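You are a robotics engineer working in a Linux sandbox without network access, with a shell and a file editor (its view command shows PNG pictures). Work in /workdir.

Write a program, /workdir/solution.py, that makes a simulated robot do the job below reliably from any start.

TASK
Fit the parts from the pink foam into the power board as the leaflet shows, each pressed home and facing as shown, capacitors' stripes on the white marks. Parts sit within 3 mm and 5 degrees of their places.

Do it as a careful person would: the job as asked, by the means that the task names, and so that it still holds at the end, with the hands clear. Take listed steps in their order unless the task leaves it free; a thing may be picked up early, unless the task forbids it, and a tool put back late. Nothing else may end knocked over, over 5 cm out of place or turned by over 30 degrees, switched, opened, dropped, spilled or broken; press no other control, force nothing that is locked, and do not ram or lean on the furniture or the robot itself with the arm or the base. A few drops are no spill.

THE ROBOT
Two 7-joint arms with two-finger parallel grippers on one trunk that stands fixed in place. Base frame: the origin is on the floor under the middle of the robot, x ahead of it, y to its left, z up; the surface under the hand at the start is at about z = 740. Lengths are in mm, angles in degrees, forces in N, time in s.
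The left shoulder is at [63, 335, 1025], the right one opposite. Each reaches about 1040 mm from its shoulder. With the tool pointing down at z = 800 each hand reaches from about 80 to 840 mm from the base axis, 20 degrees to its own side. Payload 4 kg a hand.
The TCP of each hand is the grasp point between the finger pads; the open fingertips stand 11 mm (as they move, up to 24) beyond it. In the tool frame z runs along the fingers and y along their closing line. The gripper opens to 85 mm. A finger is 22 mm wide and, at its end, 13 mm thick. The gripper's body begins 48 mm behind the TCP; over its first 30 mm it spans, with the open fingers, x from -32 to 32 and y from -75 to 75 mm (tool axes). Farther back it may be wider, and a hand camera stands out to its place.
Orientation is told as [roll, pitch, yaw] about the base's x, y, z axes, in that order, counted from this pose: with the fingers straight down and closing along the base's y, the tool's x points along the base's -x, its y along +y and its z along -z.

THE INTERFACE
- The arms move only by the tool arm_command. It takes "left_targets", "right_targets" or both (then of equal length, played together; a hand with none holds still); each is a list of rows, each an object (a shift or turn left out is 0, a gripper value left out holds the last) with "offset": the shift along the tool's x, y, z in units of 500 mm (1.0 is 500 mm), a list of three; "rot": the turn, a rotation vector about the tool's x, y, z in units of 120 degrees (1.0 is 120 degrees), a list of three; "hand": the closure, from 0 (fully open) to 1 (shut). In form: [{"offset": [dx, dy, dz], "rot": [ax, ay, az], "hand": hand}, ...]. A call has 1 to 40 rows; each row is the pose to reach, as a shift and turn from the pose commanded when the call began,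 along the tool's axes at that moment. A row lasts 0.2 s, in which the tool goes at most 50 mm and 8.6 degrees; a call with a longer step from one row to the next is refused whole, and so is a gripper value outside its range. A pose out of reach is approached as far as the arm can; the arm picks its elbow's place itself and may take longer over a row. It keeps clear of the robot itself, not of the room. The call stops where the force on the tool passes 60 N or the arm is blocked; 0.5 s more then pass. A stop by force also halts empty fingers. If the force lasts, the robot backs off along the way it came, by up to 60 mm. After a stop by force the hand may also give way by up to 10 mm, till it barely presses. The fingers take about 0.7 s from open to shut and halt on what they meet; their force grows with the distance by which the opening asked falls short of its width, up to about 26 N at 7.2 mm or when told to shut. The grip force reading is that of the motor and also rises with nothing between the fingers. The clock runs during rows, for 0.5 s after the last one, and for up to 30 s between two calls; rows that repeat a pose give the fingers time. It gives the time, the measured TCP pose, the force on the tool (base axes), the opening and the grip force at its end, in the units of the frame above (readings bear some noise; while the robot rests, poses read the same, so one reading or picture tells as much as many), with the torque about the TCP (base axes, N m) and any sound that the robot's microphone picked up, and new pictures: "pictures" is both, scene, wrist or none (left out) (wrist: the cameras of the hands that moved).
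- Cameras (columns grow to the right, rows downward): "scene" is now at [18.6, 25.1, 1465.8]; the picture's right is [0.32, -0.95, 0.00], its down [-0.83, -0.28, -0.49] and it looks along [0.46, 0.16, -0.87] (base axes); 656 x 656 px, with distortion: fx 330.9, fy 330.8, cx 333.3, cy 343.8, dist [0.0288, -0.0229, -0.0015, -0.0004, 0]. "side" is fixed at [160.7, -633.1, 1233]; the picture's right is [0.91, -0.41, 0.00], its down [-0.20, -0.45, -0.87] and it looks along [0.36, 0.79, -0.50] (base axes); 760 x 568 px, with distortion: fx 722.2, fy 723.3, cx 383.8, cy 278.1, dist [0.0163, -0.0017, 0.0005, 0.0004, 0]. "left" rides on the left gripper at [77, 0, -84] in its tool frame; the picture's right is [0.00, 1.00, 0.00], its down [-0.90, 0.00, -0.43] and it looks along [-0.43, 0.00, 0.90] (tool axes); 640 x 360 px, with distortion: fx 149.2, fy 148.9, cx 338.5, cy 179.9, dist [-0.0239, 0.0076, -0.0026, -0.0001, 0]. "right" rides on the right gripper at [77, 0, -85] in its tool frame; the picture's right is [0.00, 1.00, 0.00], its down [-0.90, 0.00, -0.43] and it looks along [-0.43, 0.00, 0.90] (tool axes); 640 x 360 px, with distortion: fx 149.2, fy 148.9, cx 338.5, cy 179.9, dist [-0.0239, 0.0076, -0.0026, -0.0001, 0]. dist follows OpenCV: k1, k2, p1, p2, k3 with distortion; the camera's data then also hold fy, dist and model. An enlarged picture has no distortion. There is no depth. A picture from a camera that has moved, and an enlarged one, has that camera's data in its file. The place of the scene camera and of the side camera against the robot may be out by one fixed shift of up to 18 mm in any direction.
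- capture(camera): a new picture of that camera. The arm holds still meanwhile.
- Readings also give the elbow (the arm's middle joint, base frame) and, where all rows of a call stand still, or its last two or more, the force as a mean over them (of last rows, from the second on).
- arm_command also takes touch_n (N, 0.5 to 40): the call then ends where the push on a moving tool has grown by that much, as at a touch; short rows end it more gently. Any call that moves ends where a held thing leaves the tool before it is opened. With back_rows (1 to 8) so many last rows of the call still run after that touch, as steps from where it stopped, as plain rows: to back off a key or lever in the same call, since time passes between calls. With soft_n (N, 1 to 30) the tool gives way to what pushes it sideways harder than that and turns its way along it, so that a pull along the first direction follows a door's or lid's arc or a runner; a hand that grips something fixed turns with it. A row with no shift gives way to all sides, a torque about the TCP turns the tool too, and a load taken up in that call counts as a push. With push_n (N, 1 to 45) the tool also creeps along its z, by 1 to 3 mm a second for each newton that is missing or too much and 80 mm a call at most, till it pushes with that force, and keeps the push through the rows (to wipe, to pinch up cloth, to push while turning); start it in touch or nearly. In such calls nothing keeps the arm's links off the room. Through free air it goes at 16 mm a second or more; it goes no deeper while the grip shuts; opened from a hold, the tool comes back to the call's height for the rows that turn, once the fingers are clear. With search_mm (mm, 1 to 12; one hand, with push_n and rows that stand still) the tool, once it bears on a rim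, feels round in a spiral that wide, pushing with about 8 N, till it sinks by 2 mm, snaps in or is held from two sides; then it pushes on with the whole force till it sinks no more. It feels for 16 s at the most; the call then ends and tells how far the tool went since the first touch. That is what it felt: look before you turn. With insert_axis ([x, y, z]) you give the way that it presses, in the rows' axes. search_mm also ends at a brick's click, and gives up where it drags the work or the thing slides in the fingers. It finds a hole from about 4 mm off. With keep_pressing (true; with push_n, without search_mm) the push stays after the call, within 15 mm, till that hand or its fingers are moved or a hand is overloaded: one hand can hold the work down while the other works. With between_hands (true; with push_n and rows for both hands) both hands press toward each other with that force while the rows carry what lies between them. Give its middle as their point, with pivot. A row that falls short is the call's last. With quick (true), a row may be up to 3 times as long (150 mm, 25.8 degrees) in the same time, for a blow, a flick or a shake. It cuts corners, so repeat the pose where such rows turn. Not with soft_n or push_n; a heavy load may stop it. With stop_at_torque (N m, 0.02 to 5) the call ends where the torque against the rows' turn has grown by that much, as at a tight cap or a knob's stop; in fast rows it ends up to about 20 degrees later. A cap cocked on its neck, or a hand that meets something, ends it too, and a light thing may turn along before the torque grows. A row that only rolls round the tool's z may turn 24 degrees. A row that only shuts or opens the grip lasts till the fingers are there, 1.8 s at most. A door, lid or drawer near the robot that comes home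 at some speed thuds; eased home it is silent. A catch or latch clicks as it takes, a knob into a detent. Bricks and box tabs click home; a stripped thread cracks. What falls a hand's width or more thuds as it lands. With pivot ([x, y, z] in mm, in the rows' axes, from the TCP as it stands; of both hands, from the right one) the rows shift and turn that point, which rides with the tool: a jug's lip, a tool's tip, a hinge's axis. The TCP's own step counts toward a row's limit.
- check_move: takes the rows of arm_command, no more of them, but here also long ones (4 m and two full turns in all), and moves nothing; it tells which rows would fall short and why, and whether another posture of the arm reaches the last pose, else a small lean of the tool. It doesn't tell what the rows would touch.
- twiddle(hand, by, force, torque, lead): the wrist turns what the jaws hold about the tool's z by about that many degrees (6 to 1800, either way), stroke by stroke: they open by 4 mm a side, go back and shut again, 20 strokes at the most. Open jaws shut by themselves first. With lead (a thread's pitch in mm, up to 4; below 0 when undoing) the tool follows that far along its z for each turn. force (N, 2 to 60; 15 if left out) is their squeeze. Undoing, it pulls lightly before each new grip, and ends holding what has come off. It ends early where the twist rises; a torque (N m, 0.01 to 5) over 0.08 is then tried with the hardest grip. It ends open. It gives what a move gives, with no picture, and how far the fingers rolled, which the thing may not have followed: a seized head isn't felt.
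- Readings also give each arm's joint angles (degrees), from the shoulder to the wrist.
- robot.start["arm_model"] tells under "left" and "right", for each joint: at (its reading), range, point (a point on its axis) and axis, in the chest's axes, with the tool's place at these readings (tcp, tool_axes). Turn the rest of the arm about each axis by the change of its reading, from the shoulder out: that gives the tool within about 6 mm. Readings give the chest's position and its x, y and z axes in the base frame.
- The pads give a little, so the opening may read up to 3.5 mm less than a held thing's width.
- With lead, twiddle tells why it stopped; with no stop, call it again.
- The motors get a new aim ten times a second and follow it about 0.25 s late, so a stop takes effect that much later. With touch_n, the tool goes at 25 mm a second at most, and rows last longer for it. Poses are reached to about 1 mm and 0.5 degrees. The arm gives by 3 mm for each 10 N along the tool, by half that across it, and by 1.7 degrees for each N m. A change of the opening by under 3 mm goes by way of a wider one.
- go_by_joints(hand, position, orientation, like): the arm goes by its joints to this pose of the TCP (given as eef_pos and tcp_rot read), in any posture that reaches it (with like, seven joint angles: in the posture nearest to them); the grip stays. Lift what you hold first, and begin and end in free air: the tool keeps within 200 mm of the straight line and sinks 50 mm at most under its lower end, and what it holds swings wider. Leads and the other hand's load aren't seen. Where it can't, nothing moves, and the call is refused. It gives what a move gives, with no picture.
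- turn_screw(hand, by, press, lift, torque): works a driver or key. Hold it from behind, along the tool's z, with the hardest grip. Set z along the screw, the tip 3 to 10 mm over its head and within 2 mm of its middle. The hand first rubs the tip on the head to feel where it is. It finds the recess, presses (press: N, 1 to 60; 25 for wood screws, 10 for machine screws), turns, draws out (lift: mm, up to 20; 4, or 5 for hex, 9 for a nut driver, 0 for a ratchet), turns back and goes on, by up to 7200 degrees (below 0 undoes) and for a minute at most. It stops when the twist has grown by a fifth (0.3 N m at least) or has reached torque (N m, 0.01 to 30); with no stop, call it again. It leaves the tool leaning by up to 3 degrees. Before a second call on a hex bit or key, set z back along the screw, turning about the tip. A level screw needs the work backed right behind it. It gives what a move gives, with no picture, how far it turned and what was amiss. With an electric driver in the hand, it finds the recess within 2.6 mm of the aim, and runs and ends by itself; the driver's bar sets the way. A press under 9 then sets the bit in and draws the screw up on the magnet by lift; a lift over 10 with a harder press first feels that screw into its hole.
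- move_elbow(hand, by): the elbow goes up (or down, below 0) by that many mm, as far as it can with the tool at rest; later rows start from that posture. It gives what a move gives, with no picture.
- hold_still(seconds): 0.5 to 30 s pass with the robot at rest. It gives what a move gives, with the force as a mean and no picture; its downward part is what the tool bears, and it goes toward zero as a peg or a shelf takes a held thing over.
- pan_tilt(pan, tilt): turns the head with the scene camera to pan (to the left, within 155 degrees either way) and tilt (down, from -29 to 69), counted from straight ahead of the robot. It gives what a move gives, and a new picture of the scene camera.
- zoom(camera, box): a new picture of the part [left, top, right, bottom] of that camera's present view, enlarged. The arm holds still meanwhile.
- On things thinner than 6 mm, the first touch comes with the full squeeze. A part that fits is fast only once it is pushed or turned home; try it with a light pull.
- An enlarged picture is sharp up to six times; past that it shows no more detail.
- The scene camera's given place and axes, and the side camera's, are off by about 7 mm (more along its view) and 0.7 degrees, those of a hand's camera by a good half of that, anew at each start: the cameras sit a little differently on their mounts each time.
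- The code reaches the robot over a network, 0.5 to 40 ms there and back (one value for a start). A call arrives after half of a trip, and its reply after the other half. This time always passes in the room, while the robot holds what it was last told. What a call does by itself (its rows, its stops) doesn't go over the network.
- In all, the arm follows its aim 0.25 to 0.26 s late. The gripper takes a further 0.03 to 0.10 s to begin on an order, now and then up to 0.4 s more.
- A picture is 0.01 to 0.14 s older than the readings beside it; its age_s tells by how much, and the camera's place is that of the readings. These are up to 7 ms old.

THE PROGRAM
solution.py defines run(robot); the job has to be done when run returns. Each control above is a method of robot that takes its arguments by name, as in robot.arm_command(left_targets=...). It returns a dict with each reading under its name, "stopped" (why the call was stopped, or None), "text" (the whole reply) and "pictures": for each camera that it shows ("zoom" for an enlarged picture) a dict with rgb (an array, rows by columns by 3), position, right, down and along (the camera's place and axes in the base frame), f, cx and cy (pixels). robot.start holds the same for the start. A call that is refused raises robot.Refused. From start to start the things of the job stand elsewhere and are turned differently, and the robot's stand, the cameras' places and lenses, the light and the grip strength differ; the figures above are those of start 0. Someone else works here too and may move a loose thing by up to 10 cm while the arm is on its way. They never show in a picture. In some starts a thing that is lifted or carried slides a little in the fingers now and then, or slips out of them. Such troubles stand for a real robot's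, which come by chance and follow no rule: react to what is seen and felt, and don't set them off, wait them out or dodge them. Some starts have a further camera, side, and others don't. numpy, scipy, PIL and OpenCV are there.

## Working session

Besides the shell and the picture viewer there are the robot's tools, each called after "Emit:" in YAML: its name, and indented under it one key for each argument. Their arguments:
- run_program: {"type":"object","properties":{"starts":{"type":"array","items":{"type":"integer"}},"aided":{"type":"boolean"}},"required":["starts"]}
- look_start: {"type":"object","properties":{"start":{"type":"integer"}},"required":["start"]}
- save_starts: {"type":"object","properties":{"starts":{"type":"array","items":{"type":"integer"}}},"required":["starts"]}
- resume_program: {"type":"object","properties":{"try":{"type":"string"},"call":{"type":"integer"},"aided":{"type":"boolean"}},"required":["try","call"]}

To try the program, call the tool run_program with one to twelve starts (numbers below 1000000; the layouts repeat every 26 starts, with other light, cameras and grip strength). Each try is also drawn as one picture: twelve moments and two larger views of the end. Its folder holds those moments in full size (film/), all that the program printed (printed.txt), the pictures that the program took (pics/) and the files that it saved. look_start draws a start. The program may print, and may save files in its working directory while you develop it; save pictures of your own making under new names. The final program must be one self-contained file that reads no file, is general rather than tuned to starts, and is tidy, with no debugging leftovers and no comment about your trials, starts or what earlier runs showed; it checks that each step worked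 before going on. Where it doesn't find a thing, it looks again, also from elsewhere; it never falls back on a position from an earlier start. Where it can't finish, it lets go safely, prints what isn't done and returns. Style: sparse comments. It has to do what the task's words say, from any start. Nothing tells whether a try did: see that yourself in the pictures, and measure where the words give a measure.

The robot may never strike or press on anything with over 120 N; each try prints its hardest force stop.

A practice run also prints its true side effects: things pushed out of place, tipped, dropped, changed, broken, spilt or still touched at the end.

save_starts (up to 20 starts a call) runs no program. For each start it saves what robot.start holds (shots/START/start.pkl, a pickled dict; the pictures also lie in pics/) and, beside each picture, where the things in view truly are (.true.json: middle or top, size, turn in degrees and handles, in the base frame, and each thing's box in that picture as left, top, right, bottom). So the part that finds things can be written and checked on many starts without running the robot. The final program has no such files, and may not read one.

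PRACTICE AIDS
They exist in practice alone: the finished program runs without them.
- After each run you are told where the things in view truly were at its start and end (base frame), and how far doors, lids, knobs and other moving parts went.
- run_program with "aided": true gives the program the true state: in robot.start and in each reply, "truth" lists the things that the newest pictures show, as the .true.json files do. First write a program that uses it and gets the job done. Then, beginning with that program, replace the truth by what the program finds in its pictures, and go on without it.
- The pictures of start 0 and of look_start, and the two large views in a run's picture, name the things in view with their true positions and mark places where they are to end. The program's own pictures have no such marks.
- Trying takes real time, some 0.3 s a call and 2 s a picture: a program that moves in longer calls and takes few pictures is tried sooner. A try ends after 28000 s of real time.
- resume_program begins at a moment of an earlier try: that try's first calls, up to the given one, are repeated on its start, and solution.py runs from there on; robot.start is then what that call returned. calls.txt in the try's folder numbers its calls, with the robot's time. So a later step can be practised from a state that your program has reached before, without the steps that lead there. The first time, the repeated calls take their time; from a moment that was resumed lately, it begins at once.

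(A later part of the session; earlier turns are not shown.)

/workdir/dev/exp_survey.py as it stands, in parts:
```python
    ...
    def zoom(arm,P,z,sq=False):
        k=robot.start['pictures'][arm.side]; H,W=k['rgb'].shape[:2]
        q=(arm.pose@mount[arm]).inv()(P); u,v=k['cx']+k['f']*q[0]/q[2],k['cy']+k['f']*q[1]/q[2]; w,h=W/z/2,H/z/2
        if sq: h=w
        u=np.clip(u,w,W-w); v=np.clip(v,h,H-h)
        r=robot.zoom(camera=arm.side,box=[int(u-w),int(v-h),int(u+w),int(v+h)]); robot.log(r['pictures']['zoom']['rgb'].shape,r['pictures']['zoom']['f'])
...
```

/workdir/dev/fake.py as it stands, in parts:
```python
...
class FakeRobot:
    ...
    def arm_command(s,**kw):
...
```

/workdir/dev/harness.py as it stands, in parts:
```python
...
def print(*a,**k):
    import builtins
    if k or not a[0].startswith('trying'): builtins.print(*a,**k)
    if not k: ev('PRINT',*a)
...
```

View /workdir/pics/t.png

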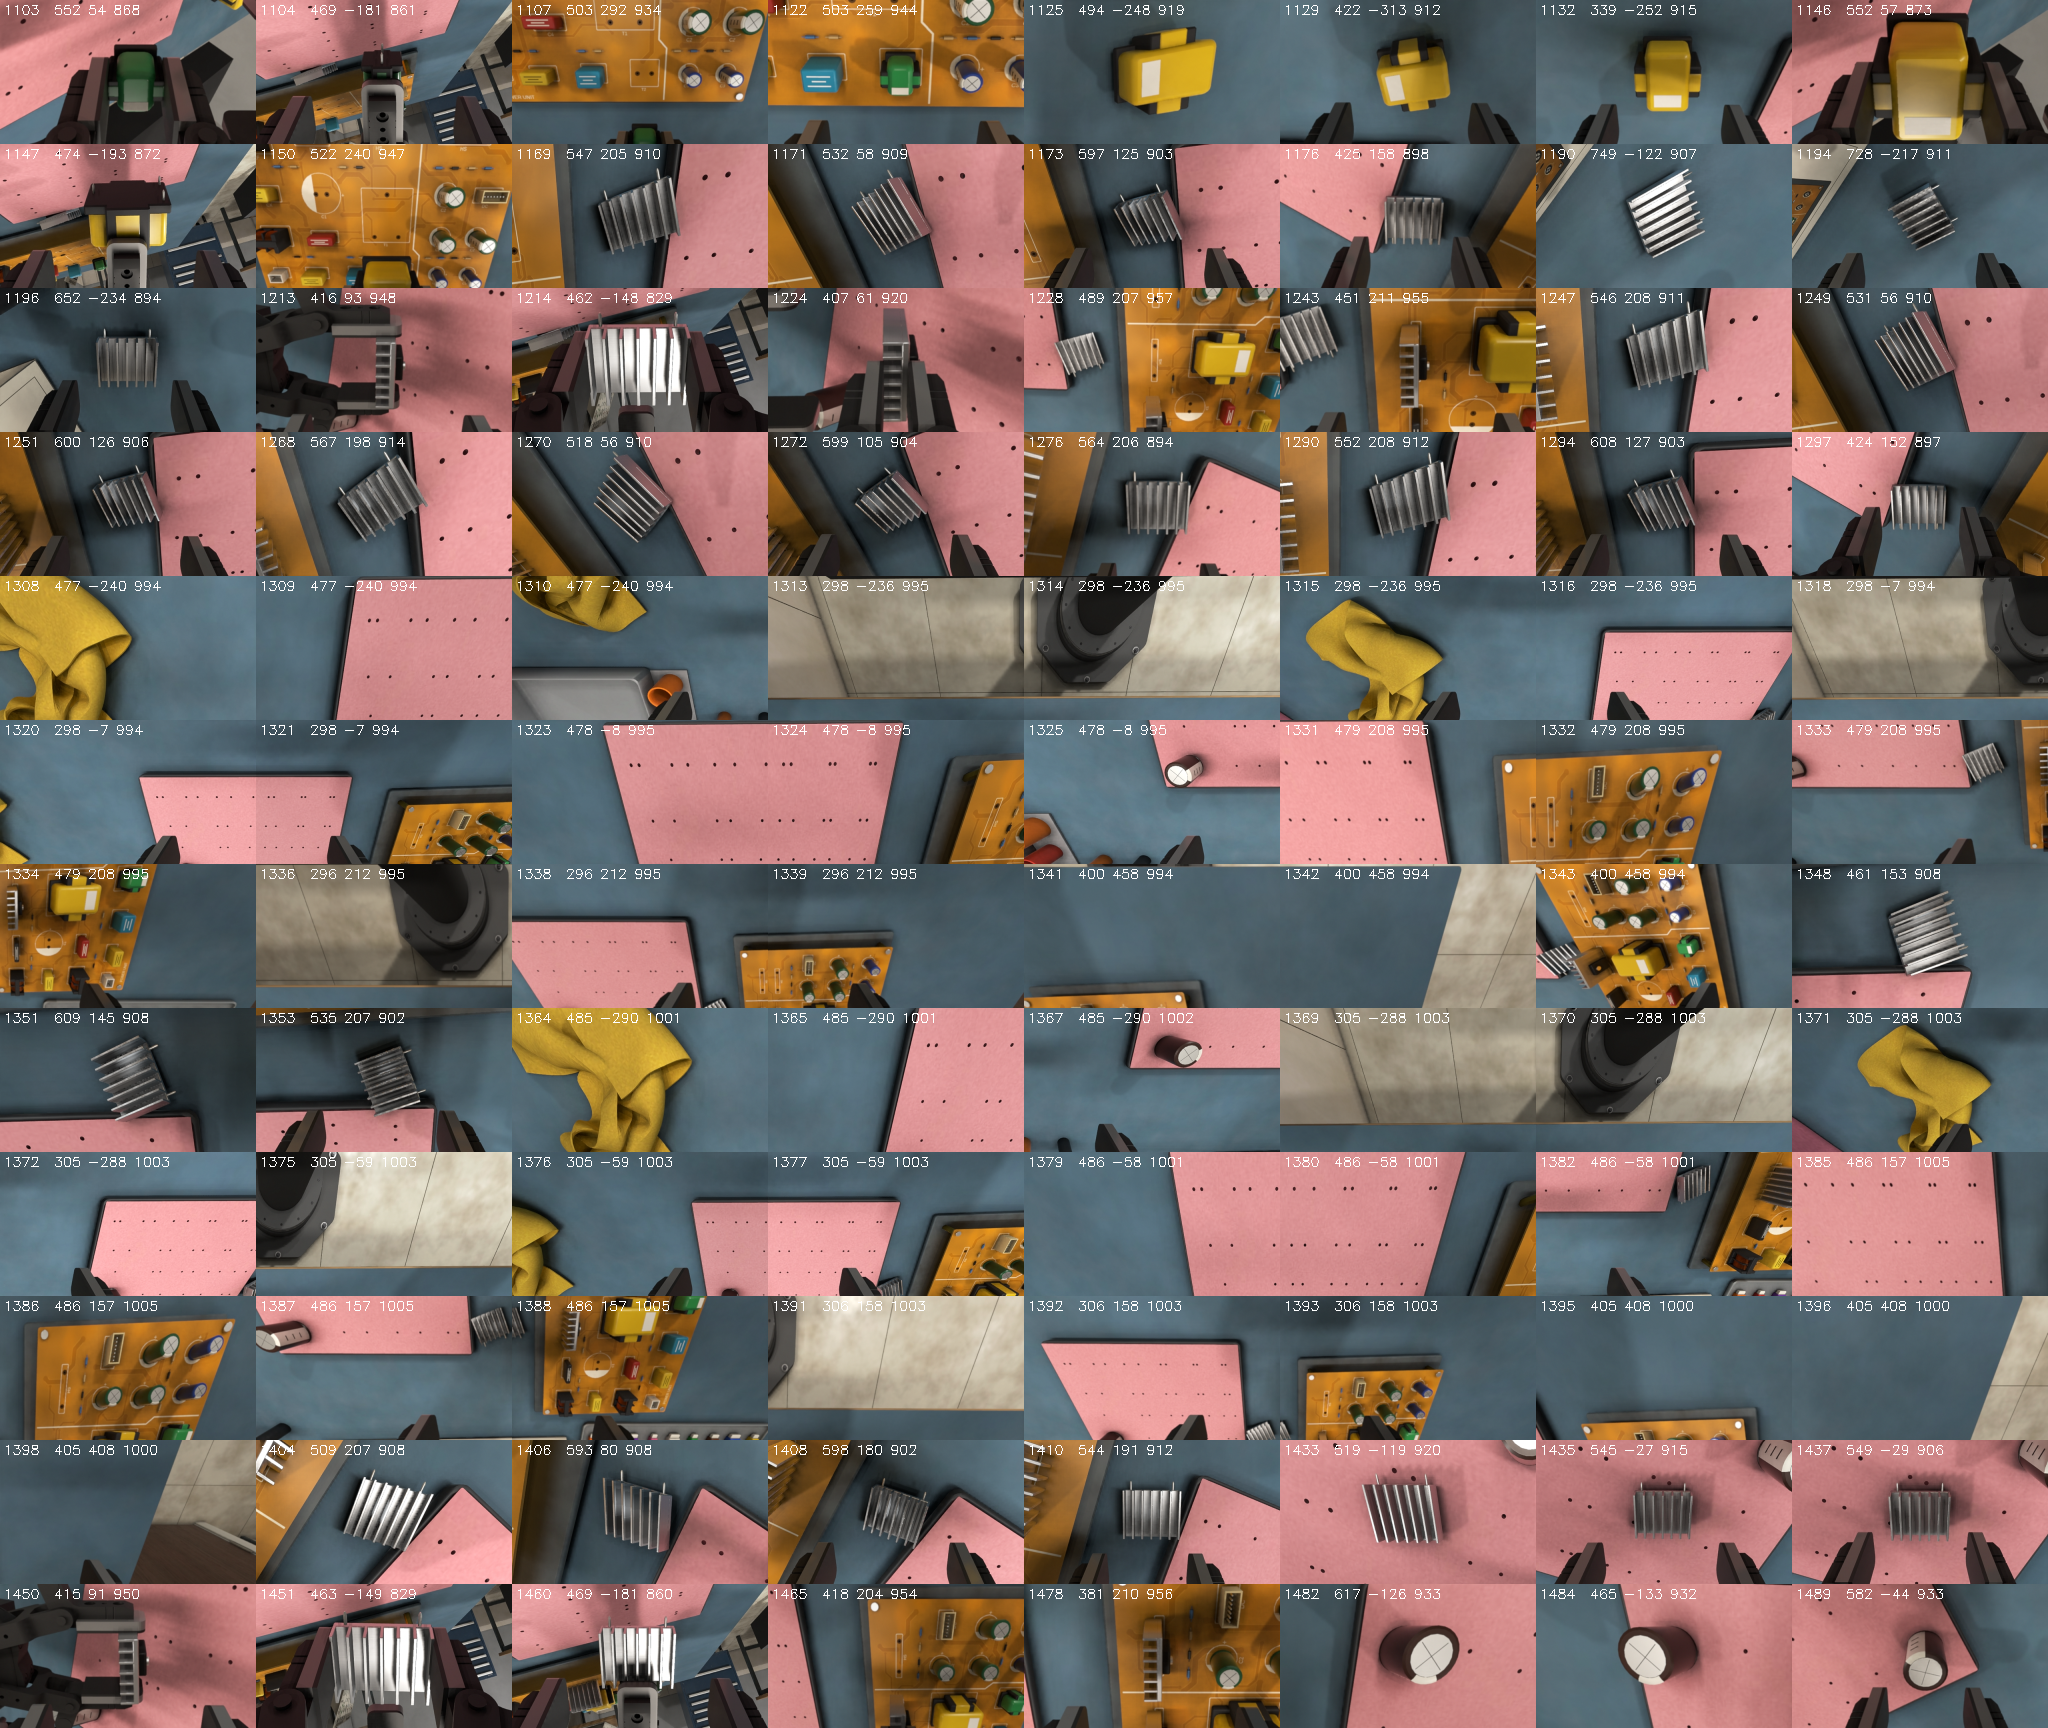

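```bash
cd /workdir && sed -n 1158,1190p runs/048_start405/calls.txt | tr '\n' ';'; echo; cat src/e_grasp.py
```

```text
1158 1618.9 s arm_command;1159 1619.8 s arm_command;1160 1620.5 s arm_command;1161 1621.5 s arm_command;1162 1621.5 s zoom;1163 1621.5 s zoom;1164 1622.6 s arm_command;1165 1624.6 s arm_command;1166 1624.6 s zoom;1167 1625.6 s arm_command;1168 1626.3 s arm_command;1169 1627.6 s arm_command;1170 1628.3 s arm_command;1171 1629.0 s arm_command;1172 1629.7 s arm_command;1173 1632.9 s arm_command;1174 1633.8 s arm_command;1175 1634.5 s arm_command;1176 1635.7 s arm_command;1177 1636.5 s arm_command;1178 1638.2 s arm_command;1179 1639.5 s arm_command;1180 1640.2 s arm_command;1181 1640.2 s zoom;1182 1643.3 s arm_command;1183 1645.0 s move_elbow;1184 1648.3 s arm_command;1185 1648.4 s zoom;1186 1650.0 s arm_command;1187 1650.0 s zoom;1188 1651.3 s arm_command;1189 1651.3 s zoom;1190 1657.0 s arm_command;


# ---------------------------------------------------------------- grasps

PAD, HOVER, STROKE = 11, 45, 20


def contact(points, tip):
    """How pads that end at z = tip meet points in the tool's frame: the middle, the width and how poor it is."""
    under = points[(np.abs(points[:, 0]) < PAD - 1) & (points[:, 2] < tip - 1)]
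    if len(under) < 12:
        return 0, 0, np.inf
    ends = under[:, 1].min(), under[:, 1].max()
    patches = [under[np.abs(under[:, 1] - y) < 0.5][:, ::2] for y in ends]
    first, last = np.max([p.min(0) for p in patches], 0), np.min([p.max(0) for p in patches], 0)
    bite, length, centre = tip - first[1], last[0] - first[0], points[:, 0].mean()
    lever = max(first[0] - centre, centre - last[0], 0)
    poor = max(9 - bite, 0) / 5 + 1.5 * max(5.5 - bite, 0) + max(10 - length, 0) / 8 + lever / 10
    return np.mean(ends), np.ptp(ends), poor if bite > 3 and (last > first - 0.8).all() else np.inf


def seated(kind, hold, opening):
    """The pose that a part takes in the tool's frame when the pads squeeze it."""
    axes = np.vstack([hold.R.T, -hold.R.T])
    across = axes[axes[:, 1].argmax()]
    if kind.rolls and abs(hold.R[1, 2]) < 0.7:
        across = Y - hold.R[1, 2] * hold.R[:, 2]
    hold = hold.turned(align(across, Y), hold(kind.middle))
    return hold.moved(-contact(hold(kind.skin), fingertip(opening))[0] * Y)


def resting(kind, hold):
    """The side on which a held part can lie with the least lean of the tool, as a direction in the tool's frame."""
    top = hold.R[:, 2]
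    sides = [sign * axis for axis in hold.R.T[:2] for sign in (1, -1)]
    if kind.rolls:
        sides = [Z - top[2] * top] if abs(top[2]) < 0.99 else [X, -X]
    if len(kind.pins) > 2:
        sides.append(-top)
    return unit(max(sides, key=lambda side: unit(side)[2] - 2 * abs(unit(side)[1]) - 0.01 * side[0]))


class Grasp:
    """A way to take a part. Its role is to 'fit' it, to 'give' it to the other hand or to 'move' it."""

    def __init__(self, arm, role, part, pose, width, opening, cost):
        self.arm, self.role, self.part, self.hold = arm, role, part, pose.inv() @ part.pose
        self.width, self.opening, self.cost = width, opening, cost

    @property
    def pose(self):
        return self.part.pose @ self.hold.inv()

    @property
    def hover(self):
        return self.pose.along(-HOVER * Z)


def orientations(part):
    """The turns of the tool in which the pads meet a part squarely, from above."""
    x, y, top = part.pose.R.T
    closings = [x, y]
    if part.kind.rolls:
        level = unit(np.cross(top, Z)) if abs(top[2]) < 0.99 else x
        closings = [turn(top, a) @ level for a in (range(0, 180, 20) if abs(top[2]) > 0.8 else (0,))]
    for closing, start in [(closing, top) for closing in closings] + [(top, x)]:
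        if abs(closing[2]) < 0.65:
            for pitch, side in itertools.product(range(0, 360, 15), (1, -1)):
                along = turn(closing, pitch) @ start
                if angle(along, -Z) < 50:
                    yield np.c_[np.cross(side * closing, along), side * closing, along]


def roles(part, R):
    """What a grasp with this turn of the tool is good for, and at what cost."""
    hold = Pose(R=R.T @ part.pose.R)
    top, lean = hold.R[:, 2], angle(R[:, 2], -Z) / 25
    off_top, endwise = angle(top, -Z), abs(top[1]) > 0.9
    if not endwise and off_top < 31:
        yield 'fit', lean + off_top / 30
    if not endwise and off_top > 89 and top[0] < 0.01:
        yield 'give', lean + (off_top - 90) / 60
    yield 'move', 3 + lean + 2 * endwise + max(angle(resting(part.kind, hold), Z) - 45, 0) / 8


def place_fingers(part, R, role, obstacles):
    """The best place of the pads for a turn of the tool: its cost, pose, width and opening."""
    kind, frame = part.kind, Pose(part.middle, R)
    endwise = abs(R[:, 1] @ part.pose.R[:, 2]) > 0.9
    own = frame.inv()(part.pose(kind.skin[endwise | (kind.skin[:, 2] > 0)]))
    deepest = own[:, 2].min() + (min(14, kind.height - 6) if role == 'fit' else 22)
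    span = own[own[:, 2] < deepest + 2, 1]
    frame, own = frame.along((span.max() + span.min()) / 2 * Y), own - (span.max() + span.min()) / 2 * Y
    others = frame.inv()(obstacles)
    others = others[(np.abs(others[:, :2]) < 139).all(1)]
    depths = np.full((280, 280), 1e3)
    np.minimum.at(depths, tuple((others[:, :2] + 140.5).astype(int).T), others[:, 2])

    slides = np.arange(int(own[:, 0].min()) - 6, own[:, 0].max() + 7, 1).astype(int)
    tips = np.full(len(slides), min(deepest, own[:, 2].max() + 3))
    if role == 'give':
        top = R.T @ part.pose.R[:, 2]
        spare = kind.height - kind.lip - kind.middle[2] - top[0] * slides - PAD * abs(top[0])
        tips = np.minimum(tips, spare / max(top[2], 1e-3))

    best = (np.inf,)
    for play, doubt in ((5, 0), (3, 0.7), (1.5, 2)):
        if best[0] <= doubt:
            break
        width, limits = np.ptp(span), tips
        for index, (xs, ys, zs) in enumerate(hand_boxes(width + 2 * play, width)[:11]):
            side, below = (play / 2, 1.5) if index < 4 else (play + 1, 4)
            left, right = (np.array([xs, ys]) + [-side, side] + 140.5).astype(int).T
            profile = depths[:, left[1]:right[1] + 1].min(1)
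            lows = np.array([profile[left[0] + slide:right[0] + slide + 1].min() for slide in slides])
            limits = np.minimum(limits, lows - zs[1] - below + fingertip(width))
        for slide, tip in zip(slides, limits):
            _, held, poor = contact(own - slide * X, tip)
            cost = doubt + poor + abs(slide) / 50
            if cost < best[0] and held > width - (1 if endwise else 7):
                best = cost, frame.along((slide, 0, tip - fingertip(held))), held, width + 2 * play
    return best


def drags(bench, part):
    """Strokes that draw a part into the open with the shut fingertips on its back: their costs and first poses."""
    relief, own, points = bench.relief(part), part.pose(part.kind.skin), hand_points(0, step=3)
    free = bench.bare & (relief < own[:, 2].min() + 5)
    room = cv2.distanceTransform(free.astype(np.uint8), cv2.DIST_L2, 3) * bench.grid.step
    relief = cv2.dilate(relief, disc(1))
    for yaw, ahead in itertools.product(range(0, 360, 15), range(0, 17, 2)):
        frame = upright(part.middle, yaw).along(ahead * Y)
        local, way = frame.inv()(own), frame.R[:, 1]
        back = local[(np.abs(local[:, :2]) < (PAD - 1, 6)).all(1), 2].min(initial=99)
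        start = frame.along((back - fingertip(0)) * Z)
        if min(bench.headroom(start(points) + gone * way, relief) for gone in np.linspace(0, STROKE, 4)) > 2:
            gaps = [np.percentile(room[bench.grid.cells(own + share * STROKE * way)], 5) for share in (0.3, 0.6, 1)]
            slope = back - local[:, 2].min()
            yield ahead + 3 * slope + 3 * way @ unit(part.middle - bench.foam.p) - np.minimum(gaps, 20).sum(), start


def taking(kind, pose, across, side):
    """The pose and width with which a hand takes a part by its top, with its x along a given line."""
    x = side * unit(across)
    z = unit(x * (x @ pose.R[:, 2]) - pose.R[:, 2])
    frame = Pose(pose(kind.middle * [1, 0, 0] + (kind.height - kind.lip + 1.5) * Z), np.c_[x, np.cross(z, x), z])
    frame = frame.along(frame.inv()(pose(kind.middle)) * X)
    middle, width, _ = contact(frame.inv()(pose(kind.skin)), 0)
    return frame.along((0, middle, -fingertip(width))), width
```

```bash
cd /workdir && cat src/d_arm.py
```

```text
# ---------------------------------------------------------------- arms

HOMES = {'left': (400, 630, 970), 'right': (480, -560, 970)}


class Chain:
    """The kinematics of one arm."""

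    def __init__(self, start, side):
        model = start['arm_model'][side]
        chest = Pose(start['chest position'], np.array(start['chest axes']).T)
        self.at = np.array(model['at'])
        self.points = chest(model['point'])
        self.axes = unit(model['axis']) @ chest.R.T
        self.tool = chest @ Pose(model['tcp'], Rotation.from_matrix(np.array(model['tool_axes']).T).as_matrix())
        self.limits = np.array(model['range'])
        self.limits[3] += 6, 3
        self.limits[5, 0] = 8
        self.limits[6] += 6, -6
        self.shoulder = self.points[1]

    def forward(self, q):
        R, t, points, axes = np.eye(3), np.zeros(3), [], []
        for point, axis, change in zip(self.points, self.axes, q - self.at):
            points.append(R @ point + t)
            axes.append(R @ axis)
            R = R @ turn(axis, change)
            t = points[-1] - R @ point
        return Pose(t, R) @ self.tool, np.array(points), np.array(axes)

    def follow(self, q, goal):
        """The joints after the least motion to the goal, or None."""
        for _ in range(6):
            pose, points, axes = self.forward(q)
            error = np.r_[(goal.p - pose.p) / 300, np.radians(rotvec(goal.R @ pose.R.T))]
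            size = np.linalg.norm(error)
            if size < 2e-3:
                return q
            J = np.vstack([np.cross(axes, pose.p - points).T / 300, axes.T])
            step = J.T @ np.linalg.solve(J @ J.T + 1e-4 * np.eye(6), error)
            q = q + np.degrees(step) * min(1, 0.5 / np.abs(step).max())
        return None

    def links(self, q):
        """Points along the arm, from the shoulder to the hand."""
        pose, points, _ = self.forward(q)
        joints = [*points[1::2], pose.along(-200 * Z).p]
        return np.vstack([np.linspace(a, b, 7) for a, b in zip(joints, joints[1:])])

    def room(self, q):
        """How far the nearest joint is from its end."""
        return min((q - self.limits[:, 0]).min(), (self.limits[:, 1] - q).min())


def between(a, b, extra_turn=0):
    """Row poses from a to b: a straight line, a turn about the vertical and the least tilt."""
    z, w = Rotation.from_matrix(b.R @ a.R.T).as_quat()[2:]
    yaw = wrap(2 * np.degrees(np.arctan2(z, w)))
    tilt = rotvec(turn(Z, -yaw) @ b.R @ a.R.T)
    yaw += extra_turn
    n = max(np.linalg.norm(b.p - a.p) / 45, np.linalg.norm([*tilt[:2], abs(yaw) + abs(tilt[2])]) / 8)
    n = max(int(np.ceil(n)), 1)
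    return [Pose(a.p + (b.p - a.p) * t, turn(Z, yaw * t) @ from_rotvec(tilt * t) @ a.R)
            for t in np.arange(1, n + 1) / n]


def lifted(pose, level):
    return pose.moved(max(level - pose.p[2], 0) * Z)


def levelled(pose):
    return Pose(pose.p, align(pose.R[:, 2], -Z) @ pose.R)


def hand_gap(points, pose, opening=60):
    """How far points are from a hand."""
    boxes, seen = hand_boxes(opening), pose.inv()(points)[:, None]
    return np.maximum(boxes[..., 0] - seen, seen - boxes[..., 1]).max(-1).min()


class Arm:
    def __init__(self, robot, side):
        self.side, self.chain, self.lens = side, Chain(robot.start, side), Lens()
        self.read(robot.start)
        self.aim, self.opening = self.pose, self.width
        self.camera = robot.start['pictures'][side]
        self.mount = self.pose.inv() @ View(self.camera, self.lens).told
        self.sign = 1 if side == 'left' else -1
        self.home = np.array(HOMES[side])
        self.load = self.hold = None

    def read(self, reply):
        R = Rotation.from_euler('xyz', reply[self.side + '_tcp_rot'], degrees=True).as_matrix()
        self.pose = Pose(reply[self.side + '_eef_pos'], R @ TOOL_DOWN)
        self.q = np.array(reply[self.side + '_joint angles'])
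        self.width, self.force = reply[self.side + '_width'], np.linalg.norm(reply[self.side + '_ft_force'])

    def reckon(self, goal):
        """The robot's own aim after a move: the goal, but never far from where the hand came to rest."""
        errors = (self.pose.p - goal.p, 1.5), (rotvec(self.pose.R @ goal.R.T), 0.3)
        shift, twist = (unit(error) * max(np.linalg.norm(error) - slack, 0) for error, slack in errors)
        return Pose(goal.p + shift, from_rotvec(twist) @ goal.R)

    def stretch(self, pose, mirror=1):
        """The distance of the wrist from the shoulder, or from the other one."""
        return np.linalg.norm(pose.along(-310 * Z).p - self.chain.shoulder * (1, mirror, 1))

    def reaches(self, pose, gap=165):
        return 250 < self.stretch(pose) < 731 and self.stretch(pose, -1) > gap

    def twisted(self):
        """Whether the shoulder or the wrist has turned over, which leaves the joints little room."""
        return min(self.q[1], self.q[5]) < 0 or np.abs(self.q[[0, 2, 4]]).max() > 110

    def strain(self, point):
        """How awkward it is to reach straight down to a point."""
        stretch = self.stretch(upright(point + 30 * Z, 0))
        return max(290 - stretch, stretch - 680, 0) / 40

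    def route(self, stops, start=None, q=None):
        """Row poses through the stops that keep all joints off their ends, and the last joints."""
        q, start, rows = self.q if q is None else q, start or self.aim, []
        for stop in stops:
            for extra in (0, 360, -360) if self.reaches(stop) and start.gap(stop)[1] > 5 else (0,):
                leg, joints = between(start, stop, extra), q
                for pose in leg:
                    before, joints = joints, self.chain.follow(joints, pose)
                    if joints is None or np.abs(joints - before).max() > 30 or \
                            self.chain.room(joints) < min(4, self.chain.room(q) - 0.5):
                        break
                else:
                    break
            else:
                return None, None
            rows, q, start = rows + leg + [stop], joints, stop
        return rows, q


class Body:
    """Both arms, and the calls that move them and take their pictures."""

    def __init__(self, robot):
        self.robot, self.bench = robot, Bench()
        self.arms = self.left, self.right = Arm(robot, 'left'), Arm(robot, 'right')

    def note(self, reply):
        for arm in self.arms:
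            arm.read(reply)
        return reply

    def play(self, arm, rows, opening=None, **options):
        """Plays row poses. Gives the reply of the last call."""
        if opening is not None:
            arm.opening = min(opening, 85)
        grip = {} if opening is None else {'hand': float(1 - arm.opening / 85)}
        while True:
            steps = list(itertools.takewhile(lambda step: step.gap(Pose())[1] < 165,
                                             (arm.aim.inv() @ pose for pose in rows[:40])))
            targets = [dict(grip, offset=(step.p / 500).tolist(), rot=(rotvec(step.R) / 120).tolist())
                       for step in steps]
            reply = self.note(self.robot.arm_command(**{arm.side + '_targets': targets}, **options))
            goal, rows = rows[len(steps) - 1], rows[len(steps):]
            distance, twist = arm.pose.gap(goal)
            hindered = arm.force > 15 or 'out of reach' in reply['text']
            astray = bool(reply['stopped']) or distance > (5 if hindered else 20) or twist > 5
            arm.aim = arm.pose if astray or 'push_n' in options else arm.reckon(goal)
            for holder in self.arms:
                holder.aim = holder.pose if reply['stopped'] else holder.aim
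                if holder.load and (holder.width < 3 or f'{holder.side} hand): the held thing left' in reply['text']):
                    self.bench.dropped(holder.load, holder.pose @ holder.hold)
                    holder.load = None
                    raise Trouble('a part slipped out of the fingers')
            if astray and not options:
                raise Trouble(f"the {arm.side} arm was held up: {reply['stopped']}")
            if astray or not rows:
                return reply

    def line(self, arm, goal, opening=None, step=45, **options):
        """Moves straight to the goal in rows of at most step mm."""
        start, w = arm.aim, rotvec(goal.R @ arm.aim.R.T)
        n = int(np.ceil(max(start.gap(goal)[0] / step, np.linalg.norm(w) / 8, 1)))
        rows = [Pose(start.p + (goal.p - start.p) * t, from_rotvec(w * t) @ start.R) for t in np.arange(1, n + 1) / n]
        return self.play(arm, rows, opening, **options)

    def creep(self, arm, goal, touch=5):
        """Goes slowly to the goal or to a touch. Gives how far short of the goal a touch came, or 0."""
        way = unit(goal.p - arm.aim.p)
        return (goal.p - arm.pose.p) @ way if self.line(arm, goal, step=3, touch_n=touch)['stopped'] else 0

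    def trim(self, arm, goal, tolerance=0.4):
        """Takes out what the friction of the joints leaves over."""
        for _ in range(3):
            error = goal.p - arm.pose.p
            if np.linalg.norm(error) < tolerance or arm.force > 5:
                break
            self.play(arm, [arm.aim.moved(0.8 * error)])
        if np.linalg.norm(goal.p - arm.pose.p) > 3.5:
            raise Trouble(f'the {arm.side} hand did not get to its place')

    def grip(self, arm, opening):
        self.play(arm, [arm.aim], opening)

    def outline(self, arm, opening=None):
        """Points on a hand and its load, in the tool's frame."""
        points = hand_points(max(arm.width, opening or 0))
        return np.vstack([points, arm.hold(arm.load.kind.skin[::15])]) if arm.load else points

    def path(self, arm, goal, start=None, q=None, points=None, beside=None):
        """Rows to the goal that pass low over everything and clear of a hand beside, and the last joints."""
        if not arm.reaches(goal):
            return None, None
        start, q = start or arm.aim, arm.q if q is None else q
        points, skyline = self.outline(arm) if points is None else points, self.bench.skyline()

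        def leg(a, b, joints):
            rows, end = arm.route([b], a, joints)
            if rows is None:
                return None, None
            swept = np.array([pose(np.vstack([np.zeros(3), points])) for pose in [a] + rows])
            swept = np.vstack([swept[:-1] * (1 - t) + swept[1:] * t for t in (0, 1 / 3, 2 / 3)])
            lack = (skyline[self.bench.grid.cells(swept)] - swept[..., 2]).max(1)
            if lack.max() <= 0:
                return rows, end
            level = (swept[:, 0, 2] + lack)[lack > 0].max()
            return arm.route([lifted(a, level), lifted(b, level), b], a, joints)

        def clear(rows):
            gaps = [hand_gap(pose(points), beside) for pose in [start] + rows]
            return min(gaps) > min(gaps[0] - 2, gaps[-1] - 2, 20)

        def drawn_in(pose):
            out = (pose.p - arm.chain.shoulder) * [1, 1, 0]
            near = levelled(pose).moved(unit(out) * np.clip(np.linalg.norm(out), 400, 560) - out)
            return lifted(near, near.p[2] - self.bench.headroom(near(points), skyline))

        behind = goal.along(-90 * Z)
        for stops in ([goal], [drawn_in(goal), goal], [drawn_in(start), drawn_in(goal), goal],
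                      [behind, goal], [drawn_in(start), behind, goal]):
            rows, joints = [], q
            for a, b in zip([start] + stops, stops):
                more, joints = leg(a, b, joints)
                if more is None:
                    break
                rows += more
            else:
                if beside is None or clear(rows):
                    return rows, joints
        return None, None

    def travel(self, arm, goal, opening=None):
        """Goes to the goal over everything. Gives the rows that lead back."""
        other, points = self.other(arm), self.outline(arm, opening)
        rows, _ = self.path(arm, goal, points=points, beside=other.aim)
        if rows is None and not other.load:
            self.park(other)
            rows, _ = self.path(arm, goal, points=points)
        if rows is None:
            raise Trouble(f'the {arm.side} arm found no way')
        back = rows[::-1] + [arm.aim]
        self.play(arm, rows, opening)
        return back

    def raise_elbow(self, arm):
        _, (_, shoulder, _, elbow, _, wrist, _), _ = arm.chain.forward(arm.q)
        if abs((elbow - shoulder) @ unit(np.cross(wrist - shoulder, Z))) > 60:
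            self.note(self.robot.move_elbow(hand=arm.side, by=200))

    def untwist(self, arm):
        """Goes home by the joints, into the usual posture."""
        self.note(self.robot.go_by_joints(hand=arm.side, position=arm.home.tolist(), orientation=[0, 0, 180],
                                          like=[30 * arm.sign, 25, 0, 90, 0, 65, 0]))
        arm.aim = arm.pose

    def go_home(self, arm):
        swing = heading(arm.home - arm.chain.shoulder) - heading(arm.aim.along(-310 * Z).p - arm.chain.shoulder)
        for more in (0, 45, -45, 90, -90):
            goal = Pose(arm.home, turn(Z, swing + more) @ levelled(arm.aim).R)
            rows, _ = self.path(arm, goal, beside=self.other(arm).aim)
            if rows:
                self.play(arm, rows)
                return self.raise_elbow(arm)
        self.line(arm, Pose(arm.aim.p * [1, 1, 0] + 950 * Z, arm.aim.R), touch_n=20)
        self.untwist(arm)

    def park(self, arm):
        if np.linalg.norm(arm.aim.p - arm.home) > 20:
            self.go_home(arm)
        if arm.twisted():
            self.untwist(arm)

    def other(self, arm):
        return self.right if arm is self.left else self.left

    def covers(self):
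        return [solid.placed(arm.pose) for arm in self.arms for solid in hand_solids(arm.width)]

    def enlarge(self, arm, centre, zoom):
        camera, size = arm.camera, np.array(arm.camera['rgb'].shape[1::-1])
        half = size / zoom / 2
        centre = np.clip((camera['cx'], camera['cy']) + camera['f'] * np.array(centre), half, size - half)
        box = np.r_[centre - half, centre + half].astype(int).tolist()
        return self.robot.zoom(camera=arm.side, box=box)['pictures']['zoom']

    def look(self, arm, target, zoom=4):
        seen = (arm.pose @ arm.mount).inv()(target)
        return View(self.enlarge(arm, seen[:2] / seen[2], zoom), arm.lens, self.covers())

    def look_wide(self, arm):
        tiles = [self.enlarge(arm, (u, v), 3.2) for v in (-0.75, -0.05) for u in (-0.63, 0.63)]
        return View(stitch(tiles), arm.lens, self.covers())
```

```bash
cd /workdir && cat > solution.py <<'E'
import numpy as np, cv2
def show(r):
    print({k: np.round(r[k],1).tolist() for k in ('left_eef_pos','left_tcp_rot','left_ft_force','left_wrist_torque','left_width','left_finger_force')}, r.get('stopped'))
def run(robot):
    show(robot.start); print(robot.start['text'][:600])
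    p=np.array(robot.start['left_eef_pos'])
    for cam in ('scene','side','left','right'):
        try: c=robot.capture(camera=cam)['pictures'][cam]
        except Exception as e: print(cam,e); continue
        q=p-c['position']; z=q@c['along']
        if z<20: continue
        u,v=c['cx']+c['f']*(q@c['right'])/z,c['cy']+c['f']*(q@c['down'])/z
        r=c['f']*130/z
        h,w=c['rgb'].shape[:2]
        box=[int(max(u-r,0)),int(max(v-r,0)),int(min(u+r,w)),int(min(v+r,h))]
        try: cv2.imwrite('z_%s.png'%cam,robot.zoom(camera=cam,box=box)['pictures']['zoom']['rgb'][...,::-1])
        except Exception as e: print(cam,e)
    r=robot.arm_command(left_targets=[{'hand':1.0}],pictures='wrist'); show(r); print(r['text'][:600])
E
```

```text
(no output)
```

Emit:
resume_program:
  try: "048_start405"
  call: 1172

```text
start 405: the program ran to its end; ended at 1824 s after 9 calls; force stops 2, the hardest at 66 N; side effects: none; picture: runs/049_start405/film.png
truly, at the start (base frame, mm): bare power board middle [532.0, 276.0, 755.0], turned -178.0 degrees; mains connector middle [679.0, -36.0, 745.0], turned 57.0 degrees; output connector middle [690.0, -86.0, 745.0], turned -33.0 degrees; mains capacitor middle [358.0, 192.0, 745.0], turned -7.0 degrees; mains capacitor middle [643.0, 132.0, 745.0], turned -93.0 degrees; film capacitor middle [394.0, 141.0, 744.0], turned -91.0 degrees; relay middle [353.0, -120.0, 747.0], turned -85.0 degrees; rectifier middle [493.0, 5.0, 760.0], turned -90.0 degrees; electrolytic capacitor middle [333.0, 105.0, 747.0], turned 133.0 degrees; electrolytic capacitor middle [552.0, -204.0, 747.0], turned -83.0 degrees; electrolytic capacitor middle [345.0, 81.0, 748.0], turned -18.0 degrees; electrolytic capacitor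 middle [654.0, 19.0, 748.0], turned -73.0 degrees; electrolytic capacitor middle [605.0, -81.0, 748.0], turned 7.0 degrees; line choke middle [678.0, 72.0, 749.0], turned -104.0 degrees; line choke middle [475.0, -172.0, 753.0], turned 3.0 degrees; standby transformer middle [449.0, 118.0, 759.0], turned 108.0 degrees
truly, at the end (base frame, mm): bare power board middle [532.0, 276.0, 755.0], turned -178.0 degrees; mains connector middle [633.0, 341.0, 773.0], turned 2.0 degrees; output connector middle [436.0, -117.0, 758.0], turned 26.0 degrees; mains capacitor middle [594.0, 340.0, 776.0], turned -178.0 degrees; mains capacitor middle [599.0, 57.0, 745.0], turned -92.0 degrees; film capacitor middle [564.0, 297.0, 778.0], turned 4.0 degrees; relay middle [614.0, 254.0, 777.0], turned -178.0 degrees; rectifier middle [569.0, 215.0, 780.0], turned -177.0 degrees; electrolytic capacitor middle [593.0, -113.0, 747.0], turned -112.0 degrees; electrolytic capacitor middle [638.0, -69.0, 746.0], turned 171.0 degrees; electrolytic capacitor middle [347.0, 80.0, 748.0], turned -19.0 degrees; electrolytic capacitor middle [629.0, -45.0, 748.0], turned -176.0 degrees; electrolytic capacitor middle [655.0, -75.0, 748.0], turned 4.0 degrees; line choke middle [495.0, -169.0, 766.0], turned 180.0 degrees; line choke middle [460.0, -296.0, 753.0], turned -5.0 degrees; standby transformer middle [455.0, -6.0, 760.0], turned 112.0 degrees
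{'left_eef_pos': [497.8, 248.7, 852.6], 'left_tcp_rot': [5.2, 0.1, -1.1], 'left_ft_force': [-0.1, -0.4, -0.3], 'left_wrist_torque': [-0.0, -0.0, -0.0], 'left_width': 0.0, 'left_finger_force': 19.2} None
clock: 1823.5
left_eef_pos: [497.8, 248.7, 852.6]
left_tcp_rot: [5.2, 0.1, -1.1]
left_ft_force: [-0.1, -0.4, -0.3]
left_wrist_torque: [-0.02, -0.03, -0.02]
left_width: 0.0
left_finger_force: 19.2
left_joint angles: [47.2, 40.9, 52.5, 103.1, -32.7, 54.2, -160.8]
left_elbow: [255.2, 128.9, 1338.2]
right_eef_pos: [468.0, -69.8, 856.1]
right_tcp_rot: [20.0, -43.1, 75.6]
right_ft_force: [0.8, -0.2, 0.2]
right_wrist_torque: [0.02, 0.03, 0.0]
right_width: 60.1
right_finger_force: 0.1
right_joint angles: [-3.3, 44.4, -12.6, 102.8, -49.6, 53.0, -65.0]
right_elbow: [352.5, -352.5, 1327.5]
left joints al
{'left_eef_pos': [497.8, 248.7, 852.6], 'left_tcp_rot': [5.2, 0.1, -1.1], 'left_ft_force': [0.1, -0.1, -0.6], 'left_wrist_torque': [0.0, 0.0, 0.0], 'left_width': 0.0, 'left_finger_force': 19.3} None
clock: 1824.4
left_eef_pos: [497.8, 248.7, 852.6]
left_tcp_rot: [5.2, 0.1, -1.1]
left_ft_force: [0.1, -0.1, -0.6]
left_mean force: [0.17, -0.15, -0.03]
left_wrist_torque: [0.0, 0.0, 0.02]
left_width: 0.0
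left_finger_force: 19.3
left_joint angles: [47.2, 40.8, 52.5, 103.1, -32.7, 54.2, -160.8]
left_elbow: [255.2, 128.9, 1338.2]
right_eef_pos: [468.0, -69.8, 856.1]
right_tcp_rot: [20.0, -43.1, 75.6]
right_ft_force: [-0.4, -0.5, -0.2]
right_mean force: [-0.04, -0.04, 0.05]
right_wrist_torque: [0.0, -0.01, 0.01]
right_width: 60.1
right_finger_force: 0.1
right_joint angles: [-3.3, 44.4, -12.6, 102.
```

```bash
cd /workdir && cp /tmp/solution_v4.py solution.py && cat dev/replay.py | head -70; cat /tmp/r3.py | head -40; grep -n "def fingertip" -A32 src/*.py | cut -d- -f3- | head -60
```

```text
"""Rebuilds lenses and views from the pictures of a bare run."""
import sys,glob,json,os; import load; load.load(globals())
np.set_printoptions(precision=1,suppress=True,linewidth=200)
MOUNT=Pose((77,0,-84.5),Rotation.from_matrix(np.array([[0,1,0],[-0.9,0,-0.43],[-0.43,0,0.9]]).T).as_matrix())
class Run:
    def __init__(s,name):
        s.d='/workdir/runs/'+name
        ns=sorted(int(os.path.basename(f).split('_')[0]) for f in glob.glob(s.d+'/pics/*_zoom.json'))
        s.groups=[]; s.J={n:json.load(open(s.d+'/pics/%03d_zoom.json'%n)) for n in ns}
        for n in ns:
            if s.groups and n==s.groups[-1][-1]+1 and np.allclose(s.J[n]['position'],s.J[n-1]['position'],atol=3): s.groups[-1].append(n)
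            else: s.groups.append([n])
        s.lens={'L':Lens(),'R':Lens()}
    def pic(s,n): return dict(s.J[n],rgb=cv2.imread(s.d+'/pics/%03d_zoom.png'%n)[...,::-1].copy())
    def view(s,g,side,width=85):
        p=stitch([s.pic(n) for n in g]) if len(g)>1 else s.pic(g[0])
        v=View(p,s.lens[side]); hand=v.told@MOUNT.inv(); v.covers=[c.placed(hand) for c in hand_solids(width)]; v.n=g[0]
        return v
    def surveys(s):
        out=[]; last=-9
        for k,g in enumerate(s.groups):
            if len(g)==4:
                if k-last>1 or len(out[-1])==7: out.append([])
                out[-1].append(g); last=k
        return out
    def survey(s,k):
        return [s.view(g,'R' if i<4 else 'L') for i,g in enumerate(s.surveys()[k])]
    def prepare(s):
        b=s.bench=Bench(); views=s.survey(0); k=len(views)
        b.foam,b.foam_size=find_face(views,pinkish,753); b.set_board(find_face(views,orange,770)[0])
        singles=s.groups[k:k+12]; close={'L':[s.view(g,'L') for g in singles[:6]],'R':[s.view(g,'R') for g in singles[6:]]}
        for side,face,ground in(('L',b.board,printed_board),('R',b.foam,pinkish)):
            face.p[2]=calibrate(close[side]+[v for v in views if v.lens is s.lens[side]],face.p,ground)
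        b.table=(b.foam.p[2]-FOAM_RISE+b.board.p[2]-BOARD_RISE)/2; b.place_board(close['L'],180)
        return b
from replay import *
import pickle,types,time
r=Run('047_start312'); b=r.prepare()
for i in list(range(13)): b.fitted[i]=Part(SLOTS[i][0],b.slot(i))
v=r.survey(2); b.foam,b.foam_size=find_face(v,pinkish,b.foam.p[2]); b.set_board(b.board); b.loose=[]
s=Survey(b,v); s.map_obstacles(); s.find_parts(); s.map_obstacles()
robot=types.SimpleNamespace(start=pickle.load(open('/workdir/shots/312/start.pkl','rb')),Refused=RuntimeError)
job=Job(robot); job.bench=b
part=[p for p in b.loose if p.kind is KINDS['LF']][0]
job.recognise(part,[r.view([n],'R',60) for n in (982,984,986)]); print(part.score,part.middle)
def show(g): return None if g is None else (g.role,g.arm.side,round(g.cost,1),round(angle(g.pose.R[:,2],-Z)))
print(show(job.plan(part,13)))
# every kind flush against the near rim of the foam, in each way of lying
b.loose=[]; b.fitted={}
inward=unit((b.foam.p-part.middle)*[1,1,0]); inward=max((s*a for a in b.foam.R.T[:2] for s in(1,-1)),key=lambda a:a@inward)
for key,kind in KINDS.items():
    index=[k for k,(kk,_) in enumerate(SLOTS) if kk is kind][0]; out=[]
    for yaw in (0,90,180):
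        R=turn(Z,heading(inward)+yaw)@turn(Y,90)@turn(Z,90 if key not in('HS',) else -90)
        pose=Pose(np.zeros(3),R); pts=pose(kind.skin); pose=pose.moved(b.foam.p*[1,1,0]-pose(kind.middle)*[1,1,0]+(b.table-pts[:,2].min())*Z)
        pose=pose.moved(-inward*(((pose(kind.skin)-b.foam.p)@inward).max()+99))
        p=Part(kind,pose); b.loose=[p]; g=job.plan(p,index)
        out.append((round(b.rests(p),2),show(g) if g else 'drag %d'%len(list(drags(b,p)))))
    print(key,*out)
src/b_z_models.py:165:def fingertip(opening):
    """How far the fingers reach beyond the TCP."""
    return np.sqrt(57.5 ** 2 - (opening / 2 - 5.5) ** 2) - 33


def hand_boxes(opening, width=None):
    """The spans in x, y and z of the pieces of a hand, while it closes from the opening to the width."""
    width = opening if width is None else width
    inner, outer, tip = width / 2, opening / 2, fingertip(width)
    finger = [(11, inner, outer + 7.5, tip - 38, tip), (8, outer + 7, outer + 13.5, tip - 40, tip - 5),
              (14, inner + 2, outer + 18, tip - 50, tip - 36), (20, 0, outer + 35, -80, tip - 45)]
    boxes = [((-x, x), sorted((s * a, s * b)), (back, front)) for x, a, b, back, front in finger for s in (-1, 1)]
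    boxes += [((-38, 38), (-42, 42), (-140, -48)), ((30, 98), (-14, 14), (-130, -72)),
              ((-58, -30), (-25, 25), (-120, -75)), ((-45, 82), (-48, 48), (-170, -138)),
              ((-50, 50), (-50, 50), (-330, -170))]
    return np.array(boxes, float)


def hand_solids(opening):
    """What a hand hides from a camera."""
    boxes = hand_boxes(opening)[:9]
    boxes[6, 1, 1], boxes[7, 1, 0], boxes[8, 0] = -opening / 2 - 2, opening / 2 + 2, (-32, 32)
    return [block(*box) for box in boxes]


def hand_points(opening, boxes=np.s_[:], step=9):
    points = []
    for box in hand_boxes(opening)[boxes]:
        ticks = [np.linspace(a, b, int((b - a) / (step if box[2, 1] > -100 else 3 * step)) + 2) for a, b in box]
        lattice = np.stack(np.meshgrid(*ticks), -1).reshape(-1, 3)
        points.append(lattice[(lattice[..., None] == box).any((1, 2))])
    return np.vstack(points)
```

```bash
cd /workdir && python3 - <<'E'
import cv2,numpy as np
d='/workdir/runs/048_start405/pics/'
ns=[1173,1176,1251,1276,1297,1410]
ims=[cv2.imread(d+'%d_zoom.png'%n) for n in ns]
for n,i in zip(ns,ims): cv2.putText(i,str(n),(5,25),0,.8,(255,255,255),2)
cv2.imwrite('/workdir/pics/t.png',np.vstack([np.hstack(ims[:3]),np.hstack(ims[3:])]))
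E
```

```text
(no output)
```

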